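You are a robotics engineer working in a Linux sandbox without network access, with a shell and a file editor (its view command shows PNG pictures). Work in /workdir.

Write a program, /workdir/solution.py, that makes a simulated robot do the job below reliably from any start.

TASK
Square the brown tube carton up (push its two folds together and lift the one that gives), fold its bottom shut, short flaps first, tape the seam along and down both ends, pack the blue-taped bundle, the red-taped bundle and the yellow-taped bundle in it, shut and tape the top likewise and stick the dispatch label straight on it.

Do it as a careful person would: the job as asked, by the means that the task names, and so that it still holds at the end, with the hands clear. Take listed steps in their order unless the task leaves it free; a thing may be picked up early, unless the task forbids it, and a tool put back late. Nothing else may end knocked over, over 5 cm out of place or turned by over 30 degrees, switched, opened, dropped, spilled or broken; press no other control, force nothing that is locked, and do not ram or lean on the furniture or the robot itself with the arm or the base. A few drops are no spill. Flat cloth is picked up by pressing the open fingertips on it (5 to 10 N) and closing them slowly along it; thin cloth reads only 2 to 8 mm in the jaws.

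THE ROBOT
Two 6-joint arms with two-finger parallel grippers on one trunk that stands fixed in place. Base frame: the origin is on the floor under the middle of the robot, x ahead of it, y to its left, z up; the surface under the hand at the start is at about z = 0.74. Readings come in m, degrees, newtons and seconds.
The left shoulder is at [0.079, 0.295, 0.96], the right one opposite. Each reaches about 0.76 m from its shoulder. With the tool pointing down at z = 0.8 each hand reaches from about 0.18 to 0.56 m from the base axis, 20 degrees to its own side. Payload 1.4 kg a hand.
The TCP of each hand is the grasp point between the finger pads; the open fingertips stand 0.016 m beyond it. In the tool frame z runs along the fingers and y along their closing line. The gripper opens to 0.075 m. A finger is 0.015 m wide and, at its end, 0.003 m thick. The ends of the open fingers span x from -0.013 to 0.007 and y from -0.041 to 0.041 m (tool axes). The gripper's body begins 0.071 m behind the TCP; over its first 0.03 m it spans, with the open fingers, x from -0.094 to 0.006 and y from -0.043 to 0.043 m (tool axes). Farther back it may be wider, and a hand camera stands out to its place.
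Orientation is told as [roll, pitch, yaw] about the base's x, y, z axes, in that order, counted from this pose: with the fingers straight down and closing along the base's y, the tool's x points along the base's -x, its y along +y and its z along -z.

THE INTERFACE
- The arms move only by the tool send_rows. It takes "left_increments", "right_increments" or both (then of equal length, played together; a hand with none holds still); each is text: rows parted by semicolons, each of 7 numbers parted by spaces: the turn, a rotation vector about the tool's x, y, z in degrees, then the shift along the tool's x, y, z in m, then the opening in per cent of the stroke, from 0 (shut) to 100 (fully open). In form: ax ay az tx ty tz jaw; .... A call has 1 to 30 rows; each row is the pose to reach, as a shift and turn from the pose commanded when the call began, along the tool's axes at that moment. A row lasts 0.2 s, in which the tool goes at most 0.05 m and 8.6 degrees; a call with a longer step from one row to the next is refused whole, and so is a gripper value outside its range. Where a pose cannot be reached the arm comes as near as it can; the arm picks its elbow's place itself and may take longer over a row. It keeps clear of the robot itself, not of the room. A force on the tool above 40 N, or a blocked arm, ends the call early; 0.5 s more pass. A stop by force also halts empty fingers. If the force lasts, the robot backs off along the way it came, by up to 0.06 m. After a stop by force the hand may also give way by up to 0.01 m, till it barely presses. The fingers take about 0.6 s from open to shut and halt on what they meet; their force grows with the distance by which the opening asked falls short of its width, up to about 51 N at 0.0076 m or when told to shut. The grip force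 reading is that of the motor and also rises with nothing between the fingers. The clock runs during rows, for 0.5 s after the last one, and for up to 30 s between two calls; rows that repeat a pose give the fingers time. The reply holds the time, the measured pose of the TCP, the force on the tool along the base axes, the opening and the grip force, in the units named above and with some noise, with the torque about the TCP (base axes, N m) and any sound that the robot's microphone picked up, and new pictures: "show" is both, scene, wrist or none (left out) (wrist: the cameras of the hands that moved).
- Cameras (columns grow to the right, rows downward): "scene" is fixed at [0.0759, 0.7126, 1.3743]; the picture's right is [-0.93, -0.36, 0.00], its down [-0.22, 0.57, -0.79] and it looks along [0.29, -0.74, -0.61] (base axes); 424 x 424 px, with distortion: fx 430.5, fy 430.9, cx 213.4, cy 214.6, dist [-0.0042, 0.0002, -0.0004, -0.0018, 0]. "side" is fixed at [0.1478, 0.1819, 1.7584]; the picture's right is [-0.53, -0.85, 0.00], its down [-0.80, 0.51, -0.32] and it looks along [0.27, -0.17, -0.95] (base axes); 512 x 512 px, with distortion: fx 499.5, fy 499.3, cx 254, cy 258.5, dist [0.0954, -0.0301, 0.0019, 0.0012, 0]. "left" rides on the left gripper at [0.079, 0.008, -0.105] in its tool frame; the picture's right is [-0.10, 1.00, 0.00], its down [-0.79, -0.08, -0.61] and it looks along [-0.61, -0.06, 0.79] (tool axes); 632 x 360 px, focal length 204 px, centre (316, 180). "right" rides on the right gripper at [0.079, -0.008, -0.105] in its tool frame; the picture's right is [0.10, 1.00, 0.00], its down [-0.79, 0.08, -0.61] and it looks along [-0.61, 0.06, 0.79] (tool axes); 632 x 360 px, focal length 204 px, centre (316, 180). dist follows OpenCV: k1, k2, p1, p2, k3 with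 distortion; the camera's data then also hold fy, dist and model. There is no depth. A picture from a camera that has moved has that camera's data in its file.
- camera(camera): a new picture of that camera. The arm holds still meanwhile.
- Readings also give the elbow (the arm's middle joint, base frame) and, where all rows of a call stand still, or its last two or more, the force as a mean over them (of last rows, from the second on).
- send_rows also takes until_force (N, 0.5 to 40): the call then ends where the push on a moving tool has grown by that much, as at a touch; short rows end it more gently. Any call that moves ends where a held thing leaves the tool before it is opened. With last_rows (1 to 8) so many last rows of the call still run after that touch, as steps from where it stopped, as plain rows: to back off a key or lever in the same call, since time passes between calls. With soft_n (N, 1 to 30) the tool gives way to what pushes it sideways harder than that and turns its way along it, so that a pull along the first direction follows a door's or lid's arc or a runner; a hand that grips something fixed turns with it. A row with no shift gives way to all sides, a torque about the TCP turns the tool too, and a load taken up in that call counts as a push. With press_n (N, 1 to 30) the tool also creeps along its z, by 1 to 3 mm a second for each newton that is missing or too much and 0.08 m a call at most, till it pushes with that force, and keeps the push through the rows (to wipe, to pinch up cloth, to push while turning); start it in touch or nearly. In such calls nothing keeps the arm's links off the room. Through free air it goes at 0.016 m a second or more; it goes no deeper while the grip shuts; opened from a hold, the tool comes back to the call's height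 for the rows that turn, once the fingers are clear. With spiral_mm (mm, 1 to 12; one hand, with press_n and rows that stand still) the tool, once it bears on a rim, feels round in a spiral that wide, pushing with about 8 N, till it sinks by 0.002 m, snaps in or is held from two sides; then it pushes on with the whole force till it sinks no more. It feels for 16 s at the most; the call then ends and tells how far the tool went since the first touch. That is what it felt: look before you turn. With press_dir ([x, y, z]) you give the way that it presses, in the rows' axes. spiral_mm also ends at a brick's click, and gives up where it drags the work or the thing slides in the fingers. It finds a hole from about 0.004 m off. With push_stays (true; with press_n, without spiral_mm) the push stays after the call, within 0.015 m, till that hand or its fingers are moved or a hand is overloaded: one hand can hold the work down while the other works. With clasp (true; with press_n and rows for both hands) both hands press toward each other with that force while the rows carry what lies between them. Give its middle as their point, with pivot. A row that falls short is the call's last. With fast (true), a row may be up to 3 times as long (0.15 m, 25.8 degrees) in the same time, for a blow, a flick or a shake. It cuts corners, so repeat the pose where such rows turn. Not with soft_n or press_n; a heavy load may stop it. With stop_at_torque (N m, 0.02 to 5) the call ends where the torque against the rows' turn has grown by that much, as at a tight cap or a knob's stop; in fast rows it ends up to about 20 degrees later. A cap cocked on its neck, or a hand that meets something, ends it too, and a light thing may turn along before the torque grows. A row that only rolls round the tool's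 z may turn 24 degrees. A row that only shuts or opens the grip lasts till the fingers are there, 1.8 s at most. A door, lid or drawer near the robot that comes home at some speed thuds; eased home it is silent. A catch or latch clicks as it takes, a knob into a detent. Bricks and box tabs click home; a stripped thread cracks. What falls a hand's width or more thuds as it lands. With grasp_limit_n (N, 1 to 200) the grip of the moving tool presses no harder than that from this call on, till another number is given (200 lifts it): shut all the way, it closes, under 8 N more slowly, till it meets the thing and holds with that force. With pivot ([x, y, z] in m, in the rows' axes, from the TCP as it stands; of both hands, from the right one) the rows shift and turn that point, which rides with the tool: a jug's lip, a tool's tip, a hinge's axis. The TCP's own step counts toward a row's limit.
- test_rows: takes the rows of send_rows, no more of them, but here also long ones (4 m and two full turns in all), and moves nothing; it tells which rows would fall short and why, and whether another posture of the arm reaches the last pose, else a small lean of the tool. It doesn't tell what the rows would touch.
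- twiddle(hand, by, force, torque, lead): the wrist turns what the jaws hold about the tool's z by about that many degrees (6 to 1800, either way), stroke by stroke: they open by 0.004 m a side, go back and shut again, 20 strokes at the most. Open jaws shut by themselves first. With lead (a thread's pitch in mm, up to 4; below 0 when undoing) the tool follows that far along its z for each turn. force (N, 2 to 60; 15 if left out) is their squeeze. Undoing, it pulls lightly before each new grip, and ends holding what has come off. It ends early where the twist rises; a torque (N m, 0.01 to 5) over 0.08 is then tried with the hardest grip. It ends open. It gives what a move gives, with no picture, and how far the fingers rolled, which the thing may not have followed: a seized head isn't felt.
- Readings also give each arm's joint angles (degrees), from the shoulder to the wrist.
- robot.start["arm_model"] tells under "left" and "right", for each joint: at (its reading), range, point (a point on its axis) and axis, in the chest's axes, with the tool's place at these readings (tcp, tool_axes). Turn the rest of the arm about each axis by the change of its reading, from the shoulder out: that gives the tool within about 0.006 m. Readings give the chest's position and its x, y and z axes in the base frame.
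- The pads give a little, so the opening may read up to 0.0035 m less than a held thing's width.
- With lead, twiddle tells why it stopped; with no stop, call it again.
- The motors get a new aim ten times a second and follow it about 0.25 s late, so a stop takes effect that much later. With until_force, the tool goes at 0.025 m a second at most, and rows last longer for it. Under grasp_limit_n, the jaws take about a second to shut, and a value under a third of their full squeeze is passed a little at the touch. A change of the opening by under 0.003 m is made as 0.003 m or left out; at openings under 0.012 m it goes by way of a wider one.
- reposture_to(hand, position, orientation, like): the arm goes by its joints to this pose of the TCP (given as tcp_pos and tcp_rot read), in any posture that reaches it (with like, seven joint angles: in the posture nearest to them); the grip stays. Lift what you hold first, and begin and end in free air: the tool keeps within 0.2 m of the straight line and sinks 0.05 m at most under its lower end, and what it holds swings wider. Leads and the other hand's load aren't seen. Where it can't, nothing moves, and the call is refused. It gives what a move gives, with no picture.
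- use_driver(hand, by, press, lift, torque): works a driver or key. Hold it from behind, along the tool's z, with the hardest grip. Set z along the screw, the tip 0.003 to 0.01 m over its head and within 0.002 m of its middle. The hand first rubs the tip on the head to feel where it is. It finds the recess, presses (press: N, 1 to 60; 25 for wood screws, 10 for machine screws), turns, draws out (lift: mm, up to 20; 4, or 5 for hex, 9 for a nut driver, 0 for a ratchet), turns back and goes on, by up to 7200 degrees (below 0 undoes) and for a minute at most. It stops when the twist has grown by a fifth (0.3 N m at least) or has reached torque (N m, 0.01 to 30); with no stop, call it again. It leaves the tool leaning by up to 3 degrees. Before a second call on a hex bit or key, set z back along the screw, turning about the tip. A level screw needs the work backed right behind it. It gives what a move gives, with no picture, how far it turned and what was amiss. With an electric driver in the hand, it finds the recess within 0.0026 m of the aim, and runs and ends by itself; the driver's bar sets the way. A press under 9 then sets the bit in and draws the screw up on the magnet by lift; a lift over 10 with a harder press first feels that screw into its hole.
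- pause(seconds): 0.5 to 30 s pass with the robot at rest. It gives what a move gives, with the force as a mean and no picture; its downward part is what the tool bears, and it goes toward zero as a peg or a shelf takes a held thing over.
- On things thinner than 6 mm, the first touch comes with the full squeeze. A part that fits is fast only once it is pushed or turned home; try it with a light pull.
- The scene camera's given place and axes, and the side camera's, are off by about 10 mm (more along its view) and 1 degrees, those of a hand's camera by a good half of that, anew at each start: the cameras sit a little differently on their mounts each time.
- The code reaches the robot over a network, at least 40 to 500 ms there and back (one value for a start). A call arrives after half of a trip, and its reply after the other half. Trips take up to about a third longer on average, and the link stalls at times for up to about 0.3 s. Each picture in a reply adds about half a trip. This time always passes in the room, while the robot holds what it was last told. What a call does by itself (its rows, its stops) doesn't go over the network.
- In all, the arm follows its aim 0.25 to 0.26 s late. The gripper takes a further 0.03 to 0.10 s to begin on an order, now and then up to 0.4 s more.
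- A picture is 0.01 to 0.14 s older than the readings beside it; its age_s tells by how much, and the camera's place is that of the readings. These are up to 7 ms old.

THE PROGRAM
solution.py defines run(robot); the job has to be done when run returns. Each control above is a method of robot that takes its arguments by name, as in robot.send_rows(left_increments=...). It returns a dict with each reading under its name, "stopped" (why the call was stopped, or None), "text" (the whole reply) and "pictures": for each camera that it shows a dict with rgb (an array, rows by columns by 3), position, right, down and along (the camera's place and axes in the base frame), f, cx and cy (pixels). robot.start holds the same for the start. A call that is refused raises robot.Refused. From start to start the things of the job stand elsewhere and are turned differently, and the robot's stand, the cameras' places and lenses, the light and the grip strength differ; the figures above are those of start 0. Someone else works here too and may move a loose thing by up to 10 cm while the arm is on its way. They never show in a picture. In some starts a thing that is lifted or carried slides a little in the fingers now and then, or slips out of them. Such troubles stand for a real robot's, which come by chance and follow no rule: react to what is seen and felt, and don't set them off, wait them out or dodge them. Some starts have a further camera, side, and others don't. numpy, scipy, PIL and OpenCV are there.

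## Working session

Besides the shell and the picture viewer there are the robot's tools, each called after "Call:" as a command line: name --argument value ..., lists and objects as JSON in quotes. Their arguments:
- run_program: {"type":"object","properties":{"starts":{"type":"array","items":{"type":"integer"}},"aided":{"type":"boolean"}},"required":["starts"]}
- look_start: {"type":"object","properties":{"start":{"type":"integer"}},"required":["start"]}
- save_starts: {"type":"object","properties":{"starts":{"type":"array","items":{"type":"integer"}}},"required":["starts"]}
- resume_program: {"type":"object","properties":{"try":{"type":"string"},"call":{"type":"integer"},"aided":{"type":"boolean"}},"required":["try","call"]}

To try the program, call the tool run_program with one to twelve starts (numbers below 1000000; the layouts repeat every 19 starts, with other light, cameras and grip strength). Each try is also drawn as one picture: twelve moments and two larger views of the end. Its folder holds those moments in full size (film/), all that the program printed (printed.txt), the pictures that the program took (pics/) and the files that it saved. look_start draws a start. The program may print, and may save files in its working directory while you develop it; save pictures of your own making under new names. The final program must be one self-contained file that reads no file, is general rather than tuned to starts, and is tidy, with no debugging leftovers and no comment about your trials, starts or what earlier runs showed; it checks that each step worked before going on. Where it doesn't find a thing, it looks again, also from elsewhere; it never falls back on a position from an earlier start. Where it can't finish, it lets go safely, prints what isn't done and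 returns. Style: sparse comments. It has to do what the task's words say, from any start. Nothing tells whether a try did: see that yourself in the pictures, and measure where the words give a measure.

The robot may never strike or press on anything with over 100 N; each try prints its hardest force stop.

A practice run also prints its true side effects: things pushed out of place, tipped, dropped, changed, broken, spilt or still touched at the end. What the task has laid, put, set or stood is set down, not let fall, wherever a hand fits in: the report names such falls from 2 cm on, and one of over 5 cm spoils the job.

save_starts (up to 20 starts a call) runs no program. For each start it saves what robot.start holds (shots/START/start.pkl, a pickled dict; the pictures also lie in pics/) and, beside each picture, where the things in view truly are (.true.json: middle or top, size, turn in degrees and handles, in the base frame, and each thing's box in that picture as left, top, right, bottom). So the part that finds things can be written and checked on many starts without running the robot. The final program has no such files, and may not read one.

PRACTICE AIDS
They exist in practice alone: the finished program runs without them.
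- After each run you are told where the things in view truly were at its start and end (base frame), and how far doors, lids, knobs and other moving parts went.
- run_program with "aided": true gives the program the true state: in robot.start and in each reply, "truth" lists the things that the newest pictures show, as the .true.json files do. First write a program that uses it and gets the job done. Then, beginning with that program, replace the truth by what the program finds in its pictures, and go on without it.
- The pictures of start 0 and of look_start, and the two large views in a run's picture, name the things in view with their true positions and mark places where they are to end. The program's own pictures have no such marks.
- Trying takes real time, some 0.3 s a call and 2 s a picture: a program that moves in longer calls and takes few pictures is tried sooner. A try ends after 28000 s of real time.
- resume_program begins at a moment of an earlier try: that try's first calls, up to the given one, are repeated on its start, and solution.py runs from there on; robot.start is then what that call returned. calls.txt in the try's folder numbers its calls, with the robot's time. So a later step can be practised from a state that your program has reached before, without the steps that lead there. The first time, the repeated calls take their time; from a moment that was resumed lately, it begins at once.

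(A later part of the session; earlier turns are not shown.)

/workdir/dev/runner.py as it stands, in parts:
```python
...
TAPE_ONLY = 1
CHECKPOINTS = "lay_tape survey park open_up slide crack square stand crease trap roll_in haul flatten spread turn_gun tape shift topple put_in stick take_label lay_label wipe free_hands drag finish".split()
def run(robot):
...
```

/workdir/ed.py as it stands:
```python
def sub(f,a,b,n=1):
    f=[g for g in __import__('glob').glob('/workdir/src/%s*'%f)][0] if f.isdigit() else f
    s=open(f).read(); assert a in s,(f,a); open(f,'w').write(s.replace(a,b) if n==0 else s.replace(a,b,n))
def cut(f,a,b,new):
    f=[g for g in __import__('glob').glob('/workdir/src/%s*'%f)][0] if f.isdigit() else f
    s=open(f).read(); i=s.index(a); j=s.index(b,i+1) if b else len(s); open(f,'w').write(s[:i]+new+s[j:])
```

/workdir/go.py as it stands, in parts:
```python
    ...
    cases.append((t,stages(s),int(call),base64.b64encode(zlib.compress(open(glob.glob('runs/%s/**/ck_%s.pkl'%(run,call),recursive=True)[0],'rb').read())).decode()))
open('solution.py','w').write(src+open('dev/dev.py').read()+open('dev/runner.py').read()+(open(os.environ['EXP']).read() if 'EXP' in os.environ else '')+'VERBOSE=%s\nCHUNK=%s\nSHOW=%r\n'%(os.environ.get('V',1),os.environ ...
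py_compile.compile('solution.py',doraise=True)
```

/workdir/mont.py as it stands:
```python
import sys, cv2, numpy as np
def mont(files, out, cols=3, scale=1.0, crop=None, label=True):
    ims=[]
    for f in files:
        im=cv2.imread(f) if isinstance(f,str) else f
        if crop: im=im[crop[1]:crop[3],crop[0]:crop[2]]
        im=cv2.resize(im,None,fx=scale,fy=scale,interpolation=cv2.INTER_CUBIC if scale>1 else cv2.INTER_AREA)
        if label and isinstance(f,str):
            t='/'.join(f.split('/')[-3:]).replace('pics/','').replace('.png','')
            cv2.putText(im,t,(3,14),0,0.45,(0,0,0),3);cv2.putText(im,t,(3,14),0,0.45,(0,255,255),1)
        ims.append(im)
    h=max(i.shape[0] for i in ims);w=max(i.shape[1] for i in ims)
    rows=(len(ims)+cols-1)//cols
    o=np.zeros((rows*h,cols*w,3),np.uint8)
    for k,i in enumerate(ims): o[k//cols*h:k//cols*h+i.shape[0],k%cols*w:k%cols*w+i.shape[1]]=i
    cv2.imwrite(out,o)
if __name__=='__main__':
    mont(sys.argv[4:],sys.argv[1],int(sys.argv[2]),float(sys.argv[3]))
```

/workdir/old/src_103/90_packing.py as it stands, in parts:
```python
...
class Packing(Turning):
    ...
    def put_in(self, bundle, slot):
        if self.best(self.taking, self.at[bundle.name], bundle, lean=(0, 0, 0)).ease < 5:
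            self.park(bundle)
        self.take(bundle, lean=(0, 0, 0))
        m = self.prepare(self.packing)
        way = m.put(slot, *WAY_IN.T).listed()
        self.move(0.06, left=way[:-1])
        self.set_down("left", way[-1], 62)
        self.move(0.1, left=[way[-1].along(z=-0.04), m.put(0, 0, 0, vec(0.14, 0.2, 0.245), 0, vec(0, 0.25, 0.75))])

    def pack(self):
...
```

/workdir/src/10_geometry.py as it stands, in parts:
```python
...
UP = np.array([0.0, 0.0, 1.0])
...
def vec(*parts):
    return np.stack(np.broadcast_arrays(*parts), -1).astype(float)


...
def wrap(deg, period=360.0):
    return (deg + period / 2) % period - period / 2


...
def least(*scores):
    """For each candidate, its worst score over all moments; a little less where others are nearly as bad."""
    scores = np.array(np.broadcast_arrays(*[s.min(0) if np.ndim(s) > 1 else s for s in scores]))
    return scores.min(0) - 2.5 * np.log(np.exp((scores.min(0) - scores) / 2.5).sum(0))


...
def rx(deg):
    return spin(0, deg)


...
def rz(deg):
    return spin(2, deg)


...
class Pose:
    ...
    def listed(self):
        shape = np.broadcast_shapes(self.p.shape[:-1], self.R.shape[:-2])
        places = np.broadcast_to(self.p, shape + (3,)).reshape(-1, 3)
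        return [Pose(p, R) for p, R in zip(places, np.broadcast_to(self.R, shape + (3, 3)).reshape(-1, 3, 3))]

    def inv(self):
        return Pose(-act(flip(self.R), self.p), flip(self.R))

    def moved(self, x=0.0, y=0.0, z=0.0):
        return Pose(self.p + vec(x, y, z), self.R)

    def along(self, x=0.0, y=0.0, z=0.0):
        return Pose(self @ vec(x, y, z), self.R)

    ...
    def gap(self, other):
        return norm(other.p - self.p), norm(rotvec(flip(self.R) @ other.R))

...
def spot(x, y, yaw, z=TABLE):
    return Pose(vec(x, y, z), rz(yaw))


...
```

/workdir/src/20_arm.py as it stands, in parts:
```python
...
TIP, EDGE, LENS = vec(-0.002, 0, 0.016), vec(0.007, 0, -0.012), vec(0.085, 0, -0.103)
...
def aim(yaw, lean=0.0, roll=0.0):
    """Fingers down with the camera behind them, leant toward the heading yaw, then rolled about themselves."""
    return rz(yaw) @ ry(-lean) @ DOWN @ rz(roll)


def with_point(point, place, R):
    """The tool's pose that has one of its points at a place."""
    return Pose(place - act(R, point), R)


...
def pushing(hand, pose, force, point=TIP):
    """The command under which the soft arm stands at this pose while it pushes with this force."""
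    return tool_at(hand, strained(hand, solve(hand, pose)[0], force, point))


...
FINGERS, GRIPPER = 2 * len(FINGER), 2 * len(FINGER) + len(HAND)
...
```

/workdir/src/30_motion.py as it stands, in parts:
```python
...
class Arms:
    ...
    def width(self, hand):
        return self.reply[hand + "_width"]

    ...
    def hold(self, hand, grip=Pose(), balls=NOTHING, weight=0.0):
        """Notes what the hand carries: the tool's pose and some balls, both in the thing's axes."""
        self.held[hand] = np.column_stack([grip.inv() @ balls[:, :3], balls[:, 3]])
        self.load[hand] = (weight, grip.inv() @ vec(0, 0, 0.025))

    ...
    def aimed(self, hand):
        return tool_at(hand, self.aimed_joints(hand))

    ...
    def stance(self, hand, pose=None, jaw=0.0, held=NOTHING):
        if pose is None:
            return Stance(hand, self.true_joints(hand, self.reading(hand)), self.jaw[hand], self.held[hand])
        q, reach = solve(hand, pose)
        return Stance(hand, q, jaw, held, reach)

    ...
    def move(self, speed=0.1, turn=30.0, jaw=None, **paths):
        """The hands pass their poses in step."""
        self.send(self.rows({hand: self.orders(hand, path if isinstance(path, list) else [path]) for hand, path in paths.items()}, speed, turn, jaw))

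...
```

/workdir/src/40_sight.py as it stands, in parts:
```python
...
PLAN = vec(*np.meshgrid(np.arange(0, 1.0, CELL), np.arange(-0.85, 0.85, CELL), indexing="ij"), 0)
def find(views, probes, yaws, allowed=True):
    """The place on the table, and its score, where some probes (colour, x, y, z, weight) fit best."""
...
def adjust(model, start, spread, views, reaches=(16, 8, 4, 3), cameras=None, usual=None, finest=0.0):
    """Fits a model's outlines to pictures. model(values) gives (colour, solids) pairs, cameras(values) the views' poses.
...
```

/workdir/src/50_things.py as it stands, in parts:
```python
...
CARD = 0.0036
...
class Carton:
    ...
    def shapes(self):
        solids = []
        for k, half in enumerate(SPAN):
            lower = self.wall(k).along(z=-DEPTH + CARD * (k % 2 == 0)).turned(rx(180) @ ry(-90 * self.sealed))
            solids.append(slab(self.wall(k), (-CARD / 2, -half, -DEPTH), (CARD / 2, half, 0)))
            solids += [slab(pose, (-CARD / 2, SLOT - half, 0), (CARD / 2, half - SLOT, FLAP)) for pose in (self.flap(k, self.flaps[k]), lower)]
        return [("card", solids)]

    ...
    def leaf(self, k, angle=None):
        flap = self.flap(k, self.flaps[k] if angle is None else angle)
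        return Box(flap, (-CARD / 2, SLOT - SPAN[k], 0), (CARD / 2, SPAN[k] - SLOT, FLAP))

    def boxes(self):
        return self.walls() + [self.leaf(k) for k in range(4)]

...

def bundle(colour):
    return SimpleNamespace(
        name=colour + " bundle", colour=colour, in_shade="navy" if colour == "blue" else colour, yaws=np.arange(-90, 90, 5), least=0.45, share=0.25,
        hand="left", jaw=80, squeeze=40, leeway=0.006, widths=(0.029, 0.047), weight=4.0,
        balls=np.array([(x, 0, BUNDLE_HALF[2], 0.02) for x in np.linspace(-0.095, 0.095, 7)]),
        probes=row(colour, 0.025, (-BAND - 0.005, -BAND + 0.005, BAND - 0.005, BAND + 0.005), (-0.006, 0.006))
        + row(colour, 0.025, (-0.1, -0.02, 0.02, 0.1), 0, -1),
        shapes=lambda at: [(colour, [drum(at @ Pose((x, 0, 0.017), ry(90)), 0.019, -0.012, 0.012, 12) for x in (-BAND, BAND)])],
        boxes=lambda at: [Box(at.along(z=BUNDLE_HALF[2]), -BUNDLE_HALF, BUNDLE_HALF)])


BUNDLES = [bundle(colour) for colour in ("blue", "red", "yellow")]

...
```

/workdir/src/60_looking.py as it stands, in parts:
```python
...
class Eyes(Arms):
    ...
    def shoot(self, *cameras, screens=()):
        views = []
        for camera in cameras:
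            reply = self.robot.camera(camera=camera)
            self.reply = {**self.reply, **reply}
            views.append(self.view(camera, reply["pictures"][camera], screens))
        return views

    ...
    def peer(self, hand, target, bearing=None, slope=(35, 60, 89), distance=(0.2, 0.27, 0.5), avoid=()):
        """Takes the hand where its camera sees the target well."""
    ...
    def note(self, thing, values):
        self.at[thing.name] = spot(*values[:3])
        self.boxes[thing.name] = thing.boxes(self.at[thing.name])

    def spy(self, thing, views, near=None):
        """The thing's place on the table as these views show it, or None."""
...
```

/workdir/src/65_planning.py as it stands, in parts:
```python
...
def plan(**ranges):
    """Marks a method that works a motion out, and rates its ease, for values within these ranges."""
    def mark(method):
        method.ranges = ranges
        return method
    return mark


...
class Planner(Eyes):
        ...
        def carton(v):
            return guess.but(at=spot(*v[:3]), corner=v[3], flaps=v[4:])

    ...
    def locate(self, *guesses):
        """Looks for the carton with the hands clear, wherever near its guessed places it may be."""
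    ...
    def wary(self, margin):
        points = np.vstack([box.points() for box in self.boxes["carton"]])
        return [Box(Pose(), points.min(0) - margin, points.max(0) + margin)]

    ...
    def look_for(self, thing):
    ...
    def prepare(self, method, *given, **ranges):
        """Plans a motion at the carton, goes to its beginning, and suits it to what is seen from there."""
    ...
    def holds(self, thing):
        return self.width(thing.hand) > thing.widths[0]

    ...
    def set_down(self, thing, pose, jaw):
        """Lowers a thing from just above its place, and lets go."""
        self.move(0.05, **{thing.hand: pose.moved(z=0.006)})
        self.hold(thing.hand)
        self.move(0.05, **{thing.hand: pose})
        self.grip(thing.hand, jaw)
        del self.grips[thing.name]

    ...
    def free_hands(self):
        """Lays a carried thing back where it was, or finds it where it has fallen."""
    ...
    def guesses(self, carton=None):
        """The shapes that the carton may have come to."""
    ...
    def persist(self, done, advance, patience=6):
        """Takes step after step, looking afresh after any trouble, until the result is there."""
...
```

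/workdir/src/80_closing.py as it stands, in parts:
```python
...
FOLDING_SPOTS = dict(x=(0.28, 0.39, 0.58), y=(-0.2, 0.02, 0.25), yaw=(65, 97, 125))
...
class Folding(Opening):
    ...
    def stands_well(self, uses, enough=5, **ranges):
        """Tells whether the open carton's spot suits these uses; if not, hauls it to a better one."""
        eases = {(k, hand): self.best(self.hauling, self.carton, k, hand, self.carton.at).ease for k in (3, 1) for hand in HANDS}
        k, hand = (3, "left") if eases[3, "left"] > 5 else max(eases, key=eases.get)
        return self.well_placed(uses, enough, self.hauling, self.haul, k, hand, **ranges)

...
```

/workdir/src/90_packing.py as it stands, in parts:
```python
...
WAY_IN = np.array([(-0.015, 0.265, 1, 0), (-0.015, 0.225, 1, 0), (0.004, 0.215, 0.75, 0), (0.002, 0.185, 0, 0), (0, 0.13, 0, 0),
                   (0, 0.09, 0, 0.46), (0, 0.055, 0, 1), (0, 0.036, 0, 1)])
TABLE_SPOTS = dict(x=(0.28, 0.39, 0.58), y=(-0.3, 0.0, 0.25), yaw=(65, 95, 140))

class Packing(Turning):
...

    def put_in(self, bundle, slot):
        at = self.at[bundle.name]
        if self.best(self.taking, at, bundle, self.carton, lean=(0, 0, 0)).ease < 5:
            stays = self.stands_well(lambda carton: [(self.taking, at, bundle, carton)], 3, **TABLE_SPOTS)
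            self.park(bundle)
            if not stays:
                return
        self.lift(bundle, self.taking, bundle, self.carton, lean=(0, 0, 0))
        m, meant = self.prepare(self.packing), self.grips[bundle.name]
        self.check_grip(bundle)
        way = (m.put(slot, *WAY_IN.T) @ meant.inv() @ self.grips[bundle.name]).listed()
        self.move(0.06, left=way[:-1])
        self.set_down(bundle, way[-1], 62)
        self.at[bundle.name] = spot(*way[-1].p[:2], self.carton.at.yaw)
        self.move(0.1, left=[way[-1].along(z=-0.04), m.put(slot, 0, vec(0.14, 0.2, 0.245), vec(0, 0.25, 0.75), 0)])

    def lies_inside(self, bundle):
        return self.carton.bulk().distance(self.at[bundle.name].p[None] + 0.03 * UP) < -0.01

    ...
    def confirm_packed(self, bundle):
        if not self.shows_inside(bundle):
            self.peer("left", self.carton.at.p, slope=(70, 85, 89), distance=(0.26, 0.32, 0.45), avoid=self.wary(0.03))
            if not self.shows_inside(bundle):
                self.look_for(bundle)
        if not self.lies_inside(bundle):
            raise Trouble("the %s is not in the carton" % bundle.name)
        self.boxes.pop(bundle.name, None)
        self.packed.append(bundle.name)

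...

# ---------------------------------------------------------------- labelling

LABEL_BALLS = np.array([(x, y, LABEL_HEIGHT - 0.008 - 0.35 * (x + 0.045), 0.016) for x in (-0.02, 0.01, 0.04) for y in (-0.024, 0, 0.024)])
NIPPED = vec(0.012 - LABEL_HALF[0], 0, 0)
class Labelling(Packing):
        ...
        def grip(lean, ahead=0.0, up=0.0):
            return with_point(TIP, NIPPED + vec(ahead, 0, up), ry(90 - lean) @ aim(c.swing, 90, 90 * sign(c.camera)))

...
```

View /workdir/v/a.png

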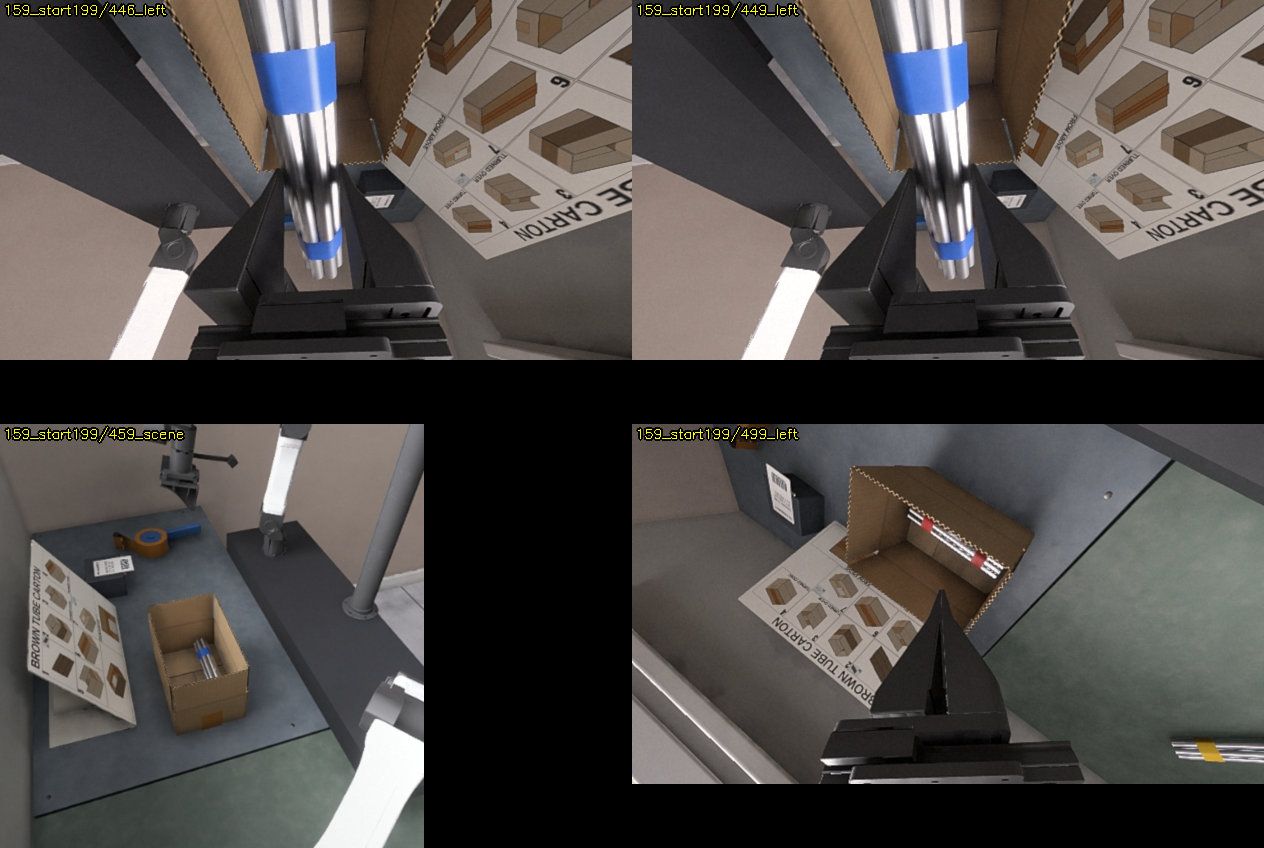

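```bash
cd /workdir && cat > e1.py <<'E'
from ed import *
cut('90','TABLE_SPOTS = dict(','    def put_in(self','''SLOTS = (0.041, -0.047, -0.003)
TABLE_SPOTS = dict(x=(0.28, 0.39, 0.58), y=(-0.3, 0.0, 0.25), yaw=(65, 95, 140))


class Packing(Turning):
    @plan(lean=(10, 20, 24), near_tilt=(3, 10, 17, 1), far_tilt=(-26, -18, -12, 1), middle_tilt=(-14, -2, 6, 1))
    def packing(self, carton, c):
        def put(across, along, height, leant, aside, turn=0.0):
            tilt = c.middle_tilt + sum((tilt - c.middle_tilt) * np.clip((across - SLOTS[2]) / (slot - SLOTS[2]), 0, 1)
                                       for slot, tilt in zip(SLOTS, (c.near_tilt, c.far_tilt)))
            return carton.at @ Pose(vec(along, aside * across, height), rz(aside * turn) @ rx(aside * tilt) @ aim(180, leant * c.lean))

        above = self.stance("left", put(SLOTS[0], *WAY_IN[[0, 2, 3]].T[..., None]))
        inside = [self.stance("left", put(slot, *WAY_IN[6:].T[..., None])) for slot in SLOTS]
        ease = least(*map(self.ease, [above, *inside]), *[15 + arm.gap(carton.leaf(k), FINGERS) for arm in inside for k in range(4)])
        return SimpleNamespace(ease=ease, put=put, ready={"left": (put(SLOTS[0], *WAY_IN[0]), 0)})

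    def back_out(self, m, slot):
        self.move(0.1, left=[self.aimed("left").along(z=-0.04), m.put(slot, 0, vec(0.14, 0.2, 0.245), vec(0, 0.25, 0.75), 0)])

    def lower_in(self, bundle, m, way, slid=Pose()):
        slot = max(SLOTS, key=lambda slot: min([0.035] + [abs(slot - taken) for taken in self.packed.values()]))
        way = (m.put(slot, *way.T) @ slid).listed()
        self.move(0.06, left=way[:-1])
        self.set_down(bundle, way[-1], 62)
        self.at[bundle.name], self.retakes = self.carton.at.along(y=slot), 0
        self.back_out(m, slot)

''')
cut('90','    def put_in(self','        at = self.at[bundle.name]','    def put_in(self, bundle):\n')
cut('90','        way = (m.put(slot, *WAY_IN.T)','    def lies_inside','''        self.retakes = 3
        self.lower_in(bundle, m, WAY_IN, meant.inv() @ self.grips[bundle.name])

    def look_inside(self):
        self.peer("left", self.carton.at.p, slope=(70, 85, 89), distance=(0.26, 0.32, 0.45), avoid=self.wary(0.03))

    def retake(self, bundle):
        """A bundle that has fallen into the carton is taken up again and laid in its place."""
        self.retakes -= 1
        self.look_inside()
        place = self.spy(banded(bundle.in_shade), self.shoot("left", screens=self.boxes["carton"]), self.carton.at.p)
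        if place is None:
            return self.look_for(bundle)
        self.note(bundle, place)
        del self.boxes[bundle.name]
        lying = self.carton.at.inv() @ self.at[bundle.name]
        across, turn, m = np.clip(lying.p[1], SLOTS[1], -SLOTS[1]), wrap(lying.yaw, 180), self.prepare(self.packing)
        self.grip("left", 68)
        way = m.put(across, *(WAY_IN + np.outer(WAY_IN[:, 3], (lying.p[0], 0, 0, 0))).T, turn).listed()
        self.move(0.06, left=[*way, pushing("left", way[-1], -2 * UP)])
        self.grip("left", 0, bundle.squeeze)
        if not self.holds(bundle) or self.width("left") > bundle.widths[1]:
            self.grip("left", 62)
            return self.back_out(m, across)
        self.grips[bundle.name] = with_point(TIP, vec(0, 0, 0.011), aim(180))
        self.hold("left", self.grips[bundle.name], bundle.balls, bundle.weight)
        self.move(0.06, left=way[-2])
        self.lower_in(bundle, m, WAY_IN[5:])

''')
sub('90','''            self.peer("left", self.carton.at.p, slope=(70, 85, 89), distance=(0.26, 0.32, 0.45), avoid=self.wary(0.03))
            if not''','''            self.look_inside()
            if not''')
cut('90','        self.packed.append(bundle.name)','\n\n# ---------------------------------------------------------------- labelling','''        self.packed[bundle.name] = (self.carton.at.inv() @ self.at[bundle.name].p)[1]

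    def advance_packing(self, bundle):
        if self.lies_inside(bundle):
            self.retake(bundle) if self.retakes else self.confirm_packed(bundle)
        elif self.stands_well(lambda carton: [(self.packing, carton)], 3, **FOLDING_SPOTS):
            self.put_in(bundle)

    def pack(self):
        self.packed = {}
        for bundle in BUNDLES:
            self.retakes = 3
            self.persist(lambda: bundle.name in self.packed, lambda: self.advance_packing(bundle), 8)
''')
sub('90','''        self.retakes = 3
        self.lower_in(''','''        self.lower_in(''')
sub('50','def bundle(colour):','def banded(colour):')
sub('50','BUNDLES = [bundle(colour)','BUNDLES = [banded(colour)')
E
python3 e1.py; cat ed.py; sed -n 48,150p src/90_packing.py; grep -n 'def wrap' -A3 src/10_geometry.py; grep -n 'def along\|def turned\|def moved\|def spot' -A3 src/10_geometry.py
```

```text
def sub(f,a,b,n=1):
    f=[g for g in __import__('glob').glob('/workdir/src/%s*'%f)][0] if f.isdigit() else f
    s=open(f).read(); assert a in s,(f,a); open(f,'w').write(s.replace(a,b) if n==0 else s.replace(a,b,n))
def cut(f,a,b,new):
    f=[g for g in __import__('glob').glob('/workdir/src/%s*'%f)][0] if f.isdigit() else f
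    s=open(f).read(); i=s.index(a); j=s.index(b,i+1) if b else len(s); open(f,'w').write(s[:i]+new+s[j:])


# ---------------------------------------------------------------- packing

# The hand's way in: its place along the carton, its height over the table, and its shares of the lean and of the way to a slot.
WAY_IN = np.array([(-0.015, 0.265, 1, 0), (-0.015, 0.225, 1, 0), (0.004, 0.215, 0.75, 0), (0.002, 0.185, 0, 0), (0, 0.13, 0, 0),
                   (0, 0.09, 0, 0.46), (0, 0.055, 0, 1), (0, 0.036, 0, 1)])
SLOTS = (0.041, -0.047, -0.003)
TABLE_SPOTS = dict(x=(0.28, 0.39, 0.58), y=(-0.3, 0.0, 0.25), yaw=(65, 95, 140))


class Packing(Turning):
    @plan(lean=(10, 20, 24), near_tilt=(3, 10, 17, 1), far_tilt=(-26, -18, -12, 1), middle_tilt=(-14, -2, 6, 1))
    def packing(self, carton, c):
        def put(across, along, height, leant, aside, turn=0.0):
            tilt = c.middle_tilt + sum((tilt - c.middle_tilt) * np.clip((across - SLOTS[2]) / (slot - SLOTS[2]), 0, 1)
                                       for slot, tilt in zip(SLOTS, (c.near_tilt, c.far_tilt)))
            return carton.at @ Pose(vec(along, aside * across, height), rz(aside * turn) @ rx(aside * tilt) @ aim(180, leant * c.lean))

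        above = self.stance("left", put(SLOTS[0], *WAY_IN[[0, 2, 3]].T[..., None]))
        inside = [self.stance("left", put(slot, *WAY_IN[6:].T[..., None])) for slot in SLOTS]
        ease = least(*map(self.ease, [above, *inside]), *[15 + arm.gap(carton.leaf(k), FINGERS) for arm in inside for k in range(4)])
        return SimpleNamespace(ease=ease, put=put, ready={"left": (put(SLOTS[0], *WAY_IN[0]), 0)})

    def back_out(self, m, slot):
        self.move(0.1, left=[self.aimed("left").along(z=-0.04), m.put(slot, 0, vec(0.14, 0.2, 0.245), vec(0, 0.25, 0.75), 0)])

    def lower_in(self, bundle, m, way, slid=Pose()):
        slot = max(SLOTS, key=lambda slot: min([0.035] + [abs(slot - taken) for taken in self.packed.values()]))
        way = (m.put(slot, *way.T) @ slid).listed()
        self.move(0.06, left=way[:-1])
        self.set_down(bundle, way[-1], 62)
        self.at[bundle.name], self.retakes = self.carton.at.along(y=slot), 0
        self.back_out(m, slot)

    def put_in(self, bundle):
        at = self.at[bundle.name]
        if self.best(self.taking, at, bundle, self.carton, lean=(0, 0, 0)).ease < 5:
            stays = self.stands_well(lambda carton: [(self.taking, at, bundle, carton)], 3, **TABLE_SPOTS)
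            self.park(bundle)
            if not stays:
                return
        self.lift(bundle, self.taking, bundle, self.carton, lean=(0, 0, 0))
        m, meant = self.prepare(self.packing), self.grips[bundle.name]
        self.check_grip(bundle)
        self.lower_in(bundle, m, WAY_IN, meant.inv() @ self.grips[bundle.name])

    def look_inside(self):
        self.peer("left", self.carton.at.p, slope=(70, 85, 89), distance=(0.26, 0.32, 0.45), avoid=self.wary(0.03))

    def retake(self, bundle):
        """A bundle that has fallen into the carton is taken up again and laid in its place."""
        self.retakes -= 1
        self.look_inside()
        place = self.spy(banded(bundle.in_shade), self.shoot("left", screens=self.boxes["carton"]), self.carton.at.p)
        if place is None:
            return self.look_for(bundle)
        self.note(bundle, place)
        del self.boxes[bundle.name]
        lying = self.carton.at.inv() @ self.at[bundle.name]
        across, turn, m = np.clip(lying.p[1], SLOTS[1], -SLOTS[1]), wrap(lying.yaw, 180), self.prepare(self.packing)
        self.grip("left", 68)
        way = m.put(across, *(WAY_IN + np.outer(WAY_IN[:, 3], (lying.p[0], 0, 0, 0))).T, turn).listed()
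        self.move(0.06, left=[*way, pushing("left", way[-1], -2 * UP)])
        self.grip("left", 0, bundle.squeeze)
        if not self.holds(bundle) or self.width("left") > bundle.widths[1]:
            self.grip("left", 62)
            return self.back_out(m, across)
        self.grips[bundle.name] = with_point(TIP, vec(0, 0, 0.011), aim(180))
        self.hold("left", self.grips[bundle.name], bundle.balls, bundle.weight)
        self.move(0.06, left=way[-2])
        self.lower_in(bundle, m, WAY_IN[5:])

    def lies_inside(self, bundle):
        return self.carton.bulk().distance(self.at[bundle.name].p[None] + 0.03 * UP) < -0.01

    def shows_inside(self, bundle):
        points = self.carton.at @ vec(*np.meshgrid(np.arange(-0.1, 0.1, 0.005), np.arange(-0.075, 0.076, 0.005)), 0.035)
        return (evidence(self.shoot("left"), bundle.in_shade, points) > 0.3).sum() > 6

    def confirm_packed(self, bundle):
        if not self.shows_inside(bundle):
            self.look_inside()
            if not self.shows_inside(bundle):
                self.look_for(bundle)
        if not self.lies_inside(bundle):
            raise Trouble("the %s is not in the carton" % bundle.name)
        self.boxes.pop(bundle.name, None)
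        self.packed[bundle.name] = (self.carton.at.inv() @ self.at[bundle.name].p)[1]

    def advance_packing(self, bundle):
        if self.lies_inside(bundle):
            self.retake(bundle) if self.retakes else self.confirm_packed(bundle)
        elif self.stands_well(lambda carton: [(self.packing, carton)], 3, **FOLDING_SPOTS):
            self.put_in(bundle)

    def pack(self):
        self.packed = {}
        for bundle in BUNDLES:
            self.retakes = 3
            self.persist(lambda: bundle.name in self.packed, lambda: self.advance_packing(bundle), 8)


46:def wrap(deg, period=360.0):
47-    return (deg + period / 2) % period - period / 2
48-
49-
116:    def moved(self, x=0.0, y=0.0, z=0.0):
117-        return Pose(self.p + vec(x, y, z), self.R)
118-
119:    def along(self, x=0.0, y=0.0, z=0.0):
120-        return Pose(self @ vec(x, y, z), self.R)
121-
122:    def turned(self, R):
123-        return Pose(self.p, self.R @ R)
124-
125-    def blend(self, other, share):
--
137:def spot(x, y, yaw, z=TABLE):
138-    return Pose(vec(x, y, z), rz(yaw))
139-
140-
```

```bash
cd /workdir && cat > e1.py <<'E'
from ed import *
sub('90','''        lying = self.carton.at.inv() @ self.at[bundle.name]
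        across, turn, m = np.clip(lying.p[1], SLOTS[1], -SLOTS[1]), wrap(lying.yaw, 180), self.prepare(self.packing)
        self.grip("left", 68)
        way = m.put(across, *(WAY_IN + np.outer(WAY_IN[:, 3], (lying.p[0], 0, 0, 0))).T, turn).listed()
''','''        m = self.prepare(self.packing)
        lying = self.carton.at.inv() @ self.at[bundle.name]
        along, across, _ = np.clip(lying.p, (-0.012, SLOTS[1], 0), (0.012, -SLOTS[1], 0))
        way = m.put(across, *(WAY_IN + np.outer(WAY_IN[:, 3], (along, 0, 0, 0))).T, wrap(lying.yaw, 180)).listed()
        self.grip("left", 68)
''')
sub('dev/runner.py','topple put_in ','topple put_in retake ')
E
python3 e1.py; cat > exp/again.py <<'E'
def again(job, k):
    job.free_hands(); job.locate(*job.guesses())
    job.packed = dict(zip([b.name for b in BUNDLES[:k]], SLOTS))
    for b in BUNDLES[k:]:
        job.retakes = 3
        job.persist(lambda: b.name in job.packed, lambda: job.advance_packing(b), 8)
E
EXP=exp/again.py python3 go.py 'again(job,1)' 159_start199 444 'again(job,0)' 146_start97 701
```

```text
(no output)
```

Call:
resume_program --try "159_start199" --call 444 --aided true

```text
start 199: the program ran to its end; ended at 1002 s after 82 calls; force stops 0; side effects: tc bundle1 was dropped, not set down; red-taped bundle was let fall 12 cm into its place; picture: runs/160_start199/film.png
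truly, at the start (base frame, m): brown tube carton middle [0.253, -0.202, 0.742], turned -90.0 degrees; blue-taped bundle middle [0.388, -0.02, 0.758], turned -97.0 degrees; brown tube carton inside top [0.208, -0.202, 0.823], turned -90.0 degrees; red-taped bundle middle [0.38, 0.065, 0.758], turned -90.0 degrees; yellow-taped bundle middle [0.444, 0.207, 0.758], turned 140.0 degrees; dispatch label middle [0.524, -0.435, 0.815], turned -92.0 degrees; brown tube carton back wall middle [0.252, -0.362, 0.751], turned to 178.0 degrees (shut 90.0, open 0.0); brown tube carton back top flap middle [0.343, -0.362, 0.751], turned to 0.0 degrees (shut 90.0, open 0.0); brown tube carton front top flap middle [0.344, -0.203, 0.742], turned to 0.0 degrees (shut 90.0, open 0.0); brown tube carton left wall middle [0.253, -0.162, 0.748], turned to 2.0 degrees (shut 90.0, open 0.0); brown tube carton back bottom flap middle [0.161, -0.362, 0.751], turned to 0.0 degrees (shut 90.0, open 0.0); brown tube carton left top flap middle [0.34, -0.162, 0.748], turned to 0.0 degrees (shut 90.0, open 0.0); brown tube carton front bottom flap middle [0.161, -0.202, 0.742], turned to 0.0 degrees (shut 90.0, open 0.0); brown tube carton left bottom flap middle [0.165, -0.162, 0.748], turned to 0.0 degrees (shut 90.0, open 0.0); label feeder middle [0.55, -0.436, 0.777], turned -92.0 degrees; blue tape gun middle [0.343, -0.598, 0.769], turned 5.0 degrees
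truly, at the end (base frame, m): brown tube carton middle [0.309, 0.021, 0.792], turned 90.0 degrees; blue-taped bundle middle [0.349, 0.015, 0.765], turned 179.0 degrees; brown tube carton inside top [0.391, 0.02, 0.748], turned 90.0 degrees; red-taped bundle middle [0.395, 0.019, 0.765], turned 177.0 degrees; yellow-taped bundle middle [0.448, 0.022, 0.765], turned 0.0 degrees; dispatch label middle [0.524, -0.435, 0.815], turned -92.0 degrees; brown tube carton front top flap middle [0.309, 0.021, 0.884], turned to -1.0 degrees (shut 90.0, open 0.0); brown tube carton back top flap middle [0.472, 0.019, 0.884], turned to 1.2 degrees (shut 90.0, open 0.0); brown tube carton right top flap middle [0.392, 0.141, 0.88], turned to 0.6 degrees (shut 90.0, open 0.0); brown tube carton left top flap middle [0.39, -0.103, 0.88], turned to -1.4 degrees (shut 90.0, open 0.0); brown tube carton back wall middle [0.473, 0.019, 0.792], turned to 90.1 degrees (shut 90.0, open 0.0); brown tube carton right wall middle [0.392, 0.142, 0.792], turned to 89.9 degrees (shut 90.0, open 0.0); brown tube carton left wall middle [0.39, -0.102, 0.792], turned to 89.9 degrees (shut 90.0, open 0.0); brown tube carton front bottom flap middle [0.35, 0.02, 0.742], turned to 90.1 degrees (shut 90.0, open 0.0); brown tube carton back bottom flap middle [0.432, 0.02, 0.742], turned to 90.0 degrees (shut 90.0, open 0.0); brown tube carton right bottom flap middle [0.392, 0.101, 0.745], turned to 89.8 degrees (shut 90.0, open 0.0)
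truly, parts that move: brown tube carton back wall turns from 90 (shut) to 0 (open) degrees: 178 at the start, 53.6 to 178 on the way, 90.1 at the end; brown tube carton back top flap turns from 90 (shut) to 0 (open) degrees: 0 at the start, -1.3 to 3.8 on the way, 1.2 at the end; brown tube carton front top flap turns from 90 (shut) to 0 (open) degrees: 0 at the start, -11.7 to 5.2 on the way, -1 at the end; brown tube carton left wall turns from 90 (shut) to 0 (open) degrees: 2 at the start, 2 to 126.4 on the way, 89.9 at the end; brown tube carton back bottom flap turns from 90 (shut) to 0 (open) degrees: 0 at the start, -14 to 90.3 on the way, 90 at the end; brown tube carton left top flap turns from 90 (shut) to 0 (open) degrees: 0 at the start, -1.9 to 1.4 on the way, -1.4 at the end; brown tube carton front bottom flap turns from 90 (shut) to 0 (open) degrees: 0 at the start, -0.2 to 90.3 on the way, 90.1 at the end; brown tube carton left bottom flap turns from 90 (shut) to 0 (open) degrees: 0 at the start, -1.9 to 132.6 on the way, 89.8 at the end
```

```bash
cd /workdir; grep -v ' plan ' runs/160_start199/log.txt | cut -c1-170 | head -70; cat runs/160_start199/printed.txt
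```

```text
 444 == again(job,1)
 444 FREE_HANDS   t=845
 457   locate None C(0.386 0.017 88.8) c90 f[1 3 0 2] share [0.94, 0.94, 0.83, 0.78, 0.67, 0.6, 0.6] n 407 true(0.310 0.021 0.792 89.0)
 457 RETAKE red bundle  t=855
 464   inspect True C(0.385 0.020 88.7) c91 f[1 8 1 2] share [0.92] n 359 true(0.310 0.021 0.792 89.0)
 465     L[385 -5 988.6] f[ 0.2 -0.1 -0.6] r2 w51.0 gun(345 -601 769 5) b(349 15 765 179) car(310 21 792 89) bb90 bt1 fb90 ft1 lb90 lt-2 lw90 rb90 rt1 lab(524 -435 815 -9
 467     L[326 23 784.4] f[  0.7  -3.6 -14.2] r15 w51.0 b(347 15 768 179) car(305 21 792 89) bt4 ft-11 r(390 20 772 178)
 468     L[326 23 784.4] f[  0.6  -3.6 -14.2] r14 w0.0 
 469     L[326 24 784.5] f[  0.6  -3.7 -14.4] r14 w46.4 
 470     L[386 14 968.6] f[-0.3 -0.1  1.1] r6 w46.4 b(349 15 765 179) car(309 21 792 90) bt1 ft-0 r(392 19 765 178)
 470 RETAKE red bundle  t=890
 473     L[328 11 1003.4] f[-0.4  0.   0.6] r2 w0.0 
 477   inspect True C(0.384 0.021 89.2) c93 f[0 7 0 2] share [0.91] n 371 true(0.309 0.021 0.792 90.0)
 478     L[384 -1 989.4] f[-0.  -0.1 -0.2] r1 w51.2 
 479     L[388 8 762.6] f[ 0.1  0.3 -4.3] r4 w51.2 
   <480 send_rows> stopped in row 1 (left hand): the held thing left the tool; the commanded pose is now the measured one
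 480     L[385 11 777.7] f[0. 0. 0.] r0 w0.0 r(399 19 765 177)
 480  TROUBLE in retake: a move was cut short (stopped in row 1 (left hand): the held
 480 FREE_HANDS   t=909
 482     L[380 11 891.4] f[-0.3 -0.1  1.3] r6 w0.0 
 489   locate None C(0.386 0.018 89.1) c91 f[ 2  2 -2  3] share [0.92, 0.92, 0.82, 0.75, 0.66, 0.61, 0.59] n 408 true(0.309 0.021 0.792 90.0)
 489 RETAKE red bundle  t=918
 496   inspect True C(0.384 0.021 88.9) c92 f[ 1  6 -2  2] share [0.93] n 369 true(0.309 0.021 0.792 90.0)
 497     L[386 -5 989.7] f[ 0.2 -0.4 -1.5] r2 w51.3 
 499     L[334 6 782.8] f[  1.   -2.9 -13.9] r13 w51.3 ft-4
 500     L[333 7 781.1] f[  1.2  -2.8 -13.6] r12 w0.0 
 501     L[333 7 781.1] f[  1.2  -2.8 -13.6] r13 w46.1 
 502     L[385 15 972.2] f[ 0.2 -0.3 -0.9] r6 w46.1 ft-1
 503   shows_inside True 
 503 PUT_IN yellow bundle  t=955
 504     L[386 15 973.3] f[ 0.1 -0.3 -0.9] r2 w60.2 
 509   check yellow bundle True (0.412 0.677 157.7) true(0.414 0.679 0.758 -111.0)
 510     L[412 677 761.1] f[ 0.4 -0.  -1.2] r2 w60.2 def(170 950 891 -100) fee(550 -436 777 -92)
 511     L[411 677 751.4] f[ 0.6  0.  -1.4] r2 w60.2 
 512     L[411 677 749.7] f[ 0.6  0.  -1.1] r2 w38.1 
 513     L[414 677 777.2] f[-0.5 -0.2  0.9] r6 w38.1 y(415 679 784 -111)
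 514   grip yellow bundle [ 0.3 -0.2  0.4  0.  -2.2 -0. ] share 0.85 n 73 est [0.414 0.677 0.783] true(0.415 0.679 0.785 -111.0) tilt 0
 519   inspect True C(0.384 0.021 89.0) c93 f[ 1  6 -2  2] share [0.94] n 362 true(0.309 0.021 0.792 90.0)
 520   grip yellow bundle [ 0.5  1.1  1.  -0.1 -0.3  0.2] share 0.81 n 68 est [0.383 0.    1.   ] true(0.387 0.003 0.999 0.0) tilt 21
 521     L[436 16 784.2] f[ 0.8  0.1 -2.2] r4 w38.1 y(443 21 790 0)
 522     L[436 17 770.4] f[ 0.7  0.1 -2. ] r2 w38.1 y(442 21 776 0)
 523     L[435 18 760.3] f[-0.1  0.1  0.3] r2 w38.1 y(442 22 767 0)
 524     L[436 17 761.5] f[-0.2  0.1 -0.1] r2 w46.1 r(395 19 765 177) y(448 22 765 0)
 525     L[385 17 971.6] f[ 0.2 -0.4 -0.4] r7 w46.1 
 526   shows_inside True 
 526 END t=1001 cpu=6 MB=129
```

```bash
cd /workdir && ls runs/160_start199/pics | grep png | tr '\n' ' '; grep -n '^ *4[5-9][0-9] ' runs/160_start199/calls.txt | cut -d: -f2 | awk '{print $1,$4}' | tr '\n' ';'; ls runs/160_start199
```

```text
499_left.png 500_scene.png 501_side.png 503_left.png 505_right.png 506_scene.png 507_side.png 509_left.png 512_left.png 513_scene.png 514_side.png 522_left.png 525_left.png 526_scene.png 527_side.png 535_left.png 537_right.png 538_scene.png 539_side.png 541_left.png 544_left.png 545_scene.png 546_side.png 553_left.png 557_left.png 558_scene.png 559_side.png 564_left.png 567_left.png 568_scene.png 569_side.png 570_left.png 576_left.png 450 camera;451 camera;452 send_rows;453 camera;454 send_rows;455 camera;456 camera;457 camera;458 send_rows;459 camera;460 send_rows;461 send_rows;462 camera;463 camera;464 camera;465 send_rows;466 send_rows;467 send_rows;468 send_rows;469 send_rows;470 send_rows;471 send_rows;472 camera;473 send_rows;474 send_rows;475 camera;476 camera;477 camera;478 send_rows;479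 send_rows;480 send_rows;481 reposture_to;482 send_rows;483 reposture_to;484 send_rows;485 camera;486 send_rows;487 camera;488 camera;489 camera;490 send_rows;491 camera;492 send_rows;493 send_rows;494 camera;495 camera;496 camera;497 send_rows;498 send_rows;499 send_rows;calls.txt
ck_444.pkl
ck_457.pkl
ck_470.pkl
ck_480.pkl
ck_489.pkl
ck_503.pkl
ck_526.pkl
film
film.png
log.txt
o_0457.jpg
o_0464.jpg
o_0477.jpg
o_0489.jpg
o_0496.jpg
o_0509.jpg
o_0514.jpg
o_0519.jpg
o_0520.jpg
pics
printed.txt
solution.py
truth.pkl
v_457.pkl
v_464.pkl
v_477.pkl
v_489.pkl
v_496.pkl
v_519.pkl
```

```bash
cd /workdir && P=runs/160_start199/pics; python3 mont.py v/a.png 2 1 $P/509_left.png $P/522_left.png $P/541_left.png $P/525_left.png
```

```text
(no output)
```

View /workdir/v/a.png

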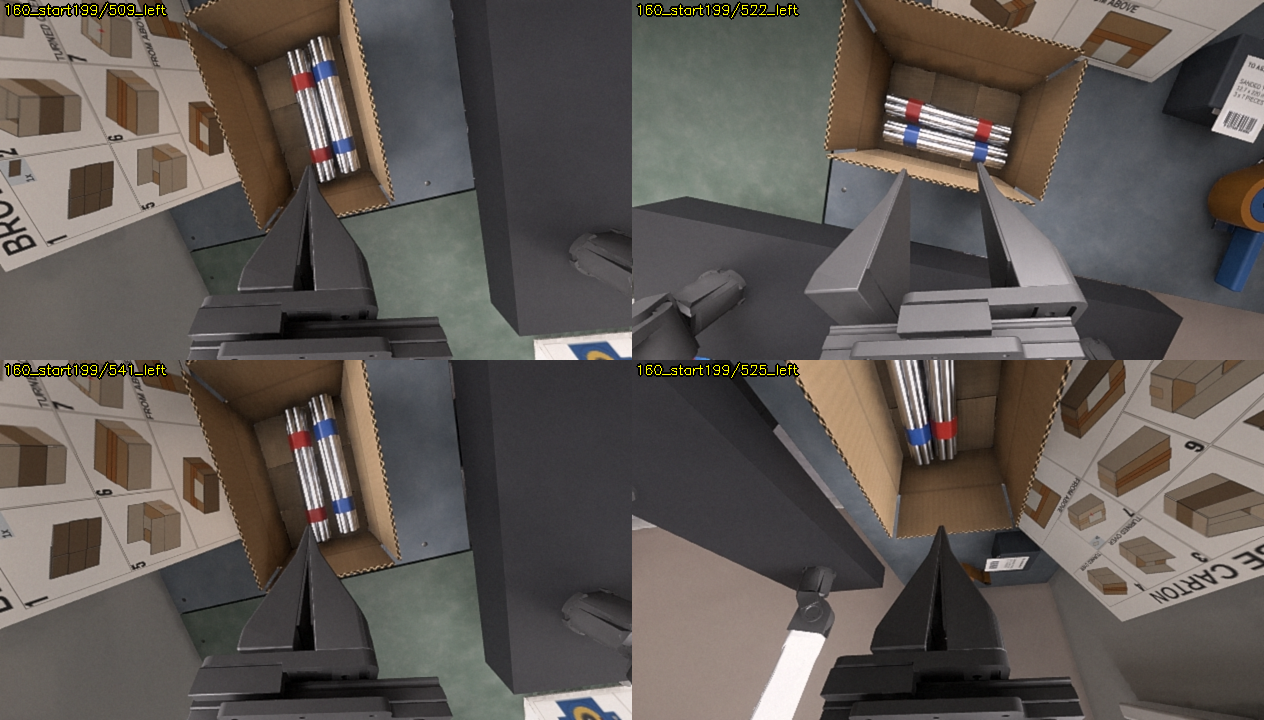

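```bash
cd /workdir && cat > e1.py <<'E'
from ed import *
cut('90','        self.look_inside()\n        place = self.spy(','        lying = self.carton.at.inv()','''        self.boxes.pop(bundle.name, None)
        self.look_inside()
        views, shaded = self.shoot("left", screens=self.boxes["carton"]), banded(bundle.in_shade)
        m = self.prepare(self.packing)
        views += self.shoot("left", screens=self.boxes["carton"])
        inside = (np.abs(self.carton.at.inv() @ PLAN)[..., :2] < (0.03, 0.07)).all(-1)
        place, score = find(views, shaded.probes, self.carton.at.yaw + np.arange(-25, 26, 5), inside)
        if score < 0.3:
            return self.look_for(bundle)
        fit = adjust(lambda v: shaded.shapes(spot(*v).moved(z=2 * CARD)), place, (0.01, 0.01, 4), views, (8, 4, 3))
        self.at[bundle.name] = spot(*fit.values)
''')
sub('90','''pushing("left", way[-1], -2 * UP)])''','''pushing("left", way[-1].moved(z=-0.005), -4 * UP)])''')
sub('90','''        self.grips[bundle.name] = with_point(TIP, vec(0, 0, 0.011), aim(180))
''','''        self.grips[bundle.name] = with_point(TIP, vec(0, 0, 0.008), aim(180))
''')
E
python3 e1.py; EXP=exp/again.py python3 go.py 'again(job,1)' 159_start199 444 'again(job,0)' 146_start97 701
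```

```text
(no output)
```

Call:
resume_program --try "159_start199" --call 444 --aided true

```text
start 199: the program ran to its end; ended at 990 s after 82 calls; force stops 0; side effects: none; picture: runs/161_start199/film.png
truly, at the start (base frame, m): brown tube carton middle [0.253, -0.202, 0.742], turned -90.0 degrees; blue-taped bundle middle [0.388, -0.02, 0.758], turned -97.0 degrees; brown tube carton inside top [0.208, -0.202, 0.823], turned -90.0 degrees; red-taped bundle middle [0.38, 0.065, 0.758], turned -90.0 degrees; yellow-taped bundle middle [0.444, 0.207, 0.758], turned 140.0 degrees; dispatch label middle [0.524, -0.435, 0.815], turned -92.0 degrees; brown tube carton back wall middle [0.252, -0.362, 0.751], turned to 178.0 degrees (shut 90.0, open 0.0); brown tube carton back top flap middle [0.343, -0.362, 0.751], turned to 0.0 degrees (shut 90.0, open 0.0); brown tube carton front top flap middle [0.344, -0.203, 0.742], turned to 0.0 degrees (shut 90.0, open 0.0); brown tube carton left wall middle [0.253, -0.162, 0.748], turned to 2.0 degrees (shut 90.0, open 0.0); brown tube carton back bottom flap middle [0.161, -0.362, 0.751], turned to 0.0 degrees (shut 90.0, open 0.0); brown tube carton left top flap middle [0.34, -0.162, 0.748], turned to 0.0 degrees (shut 90.0, open 0.0); brown tube carton front bottom flap middle [0.161, -0.202, 0.742], turned to 0.0 degrees (shut 90.0, open 0.0); brown tube carton left bottom flap middle [0.165, -0.162, 0.748], turned to 0.0 degrees (shut 90.0, open 0.0); label feeder middle [0.55, -0.436, 0.777], turned -92.0 degrees; blue tape gun middle [0.343, -0.598, 0.769], turned 5.0 degrees
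truly, at the end (base frame, m): brown tube carton middle [0.31, 0.021, 0.792], turned 89.0 degrees; blue-taped bundle middle [0.347, 0.015, 0.765], turned -180.0 degrees; brown tube carton inside top [0.391, 0.02, 0.748], turned 89.0 degrees; red-taped bundle middle [0.445, 0.021, 0.765], turned 180.0 degrees; yellow-taped bundle middle [0.395, 0.022, 0.765], turned 0.0 degrees; dispatch label middle [0.524, -0.435, 0.815], turned -92.0 degrees; brown tube carton front top flap middle [0.31, 0.021, 0.884], turned to 1.0 degrees (shut 90.0, open 0.0); brown tube carton back top flap middle [0.472, 0.019, 0.884], turned to 1.1 degrees (shut 90.0, open 0.0); brown tube carton right top flap middle [0.392, 0.141, 0.88], turned to 0.6 degrees (shut 90.0, open 0.0); brown tube carton left top flap middle [0.39, -0.103, 0.88], turned to -1.5 degrees (shut 90.0, open 0.0); brown tube carton back wall middle [0.473, 0.019, 0.792], turned to 90.1 degrees (shut 90.0, open 0.0); brown tube carton right wall middle [0.393, 0.142, 0.792], turned to 89.9 degrees (shut 90.0, open 0.0); brown tube carton left wall middle [0.39, -0.102, 0.792], turned to 89.9 degrees (shut 90.0, open 0.0); brown tube carton front bottom flap middle [0.35, 0.02, 0.742], turned to 90.1 degrees (shut 90.0, open 0.0); brown tube carton back bottom flap middle [0.433, 0.02, 0.742], turned to 90.0 degrees (shut 90.0, open 0.0); brown tube carton right bottom flap middle [0.392, 0.101, 0.745], turned to 89.8 degrees (shut 90.0, open 0.0)
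truly, parts that move: brown tube carton back wall turns from 90 (shut) to 0 (open) degrees: 178 at the start, 90.1 to 178 on the way, 90.1 at the end; brown tube carton back top flap turns from 90 (shut) to 0 (open) degrees: 0 at the start, 0 to 1.1 on the way, 1.1 at the end; brown tube carton front top flap turns from 90 (shut) to 0 (open) degrees: 0 at the start, 0 to 1 on the way, 1 at the end; brown tube carton left wall turns from 90 (shut) to 0 (open) degrees: 2 at the start, 2 to 89.9 on the way, 89.9 at the end; brown tube carton back bottom flap turns from 90 (shut) to 0 (open) degrees: 0 at the start, 0 to 90.1 on the way, 90 at the end; brown tube carton left top flap turns from 90 (shut) to 0 (open) degrees: 0 at the start, -1.5 to 0 on the way, -1.5 at the end; brown tube carton front bottom flap turns from 90 (shut) to 0 (open) degrees: 0 at the start, 0 to 90.1 on the way, 90.1 at the end; brown tube carton left bottom flap turns from 90 (shut) to 0 (open) degrees: 0 at the start, 0 to 89.8 on the way, 89.8 at the end
```

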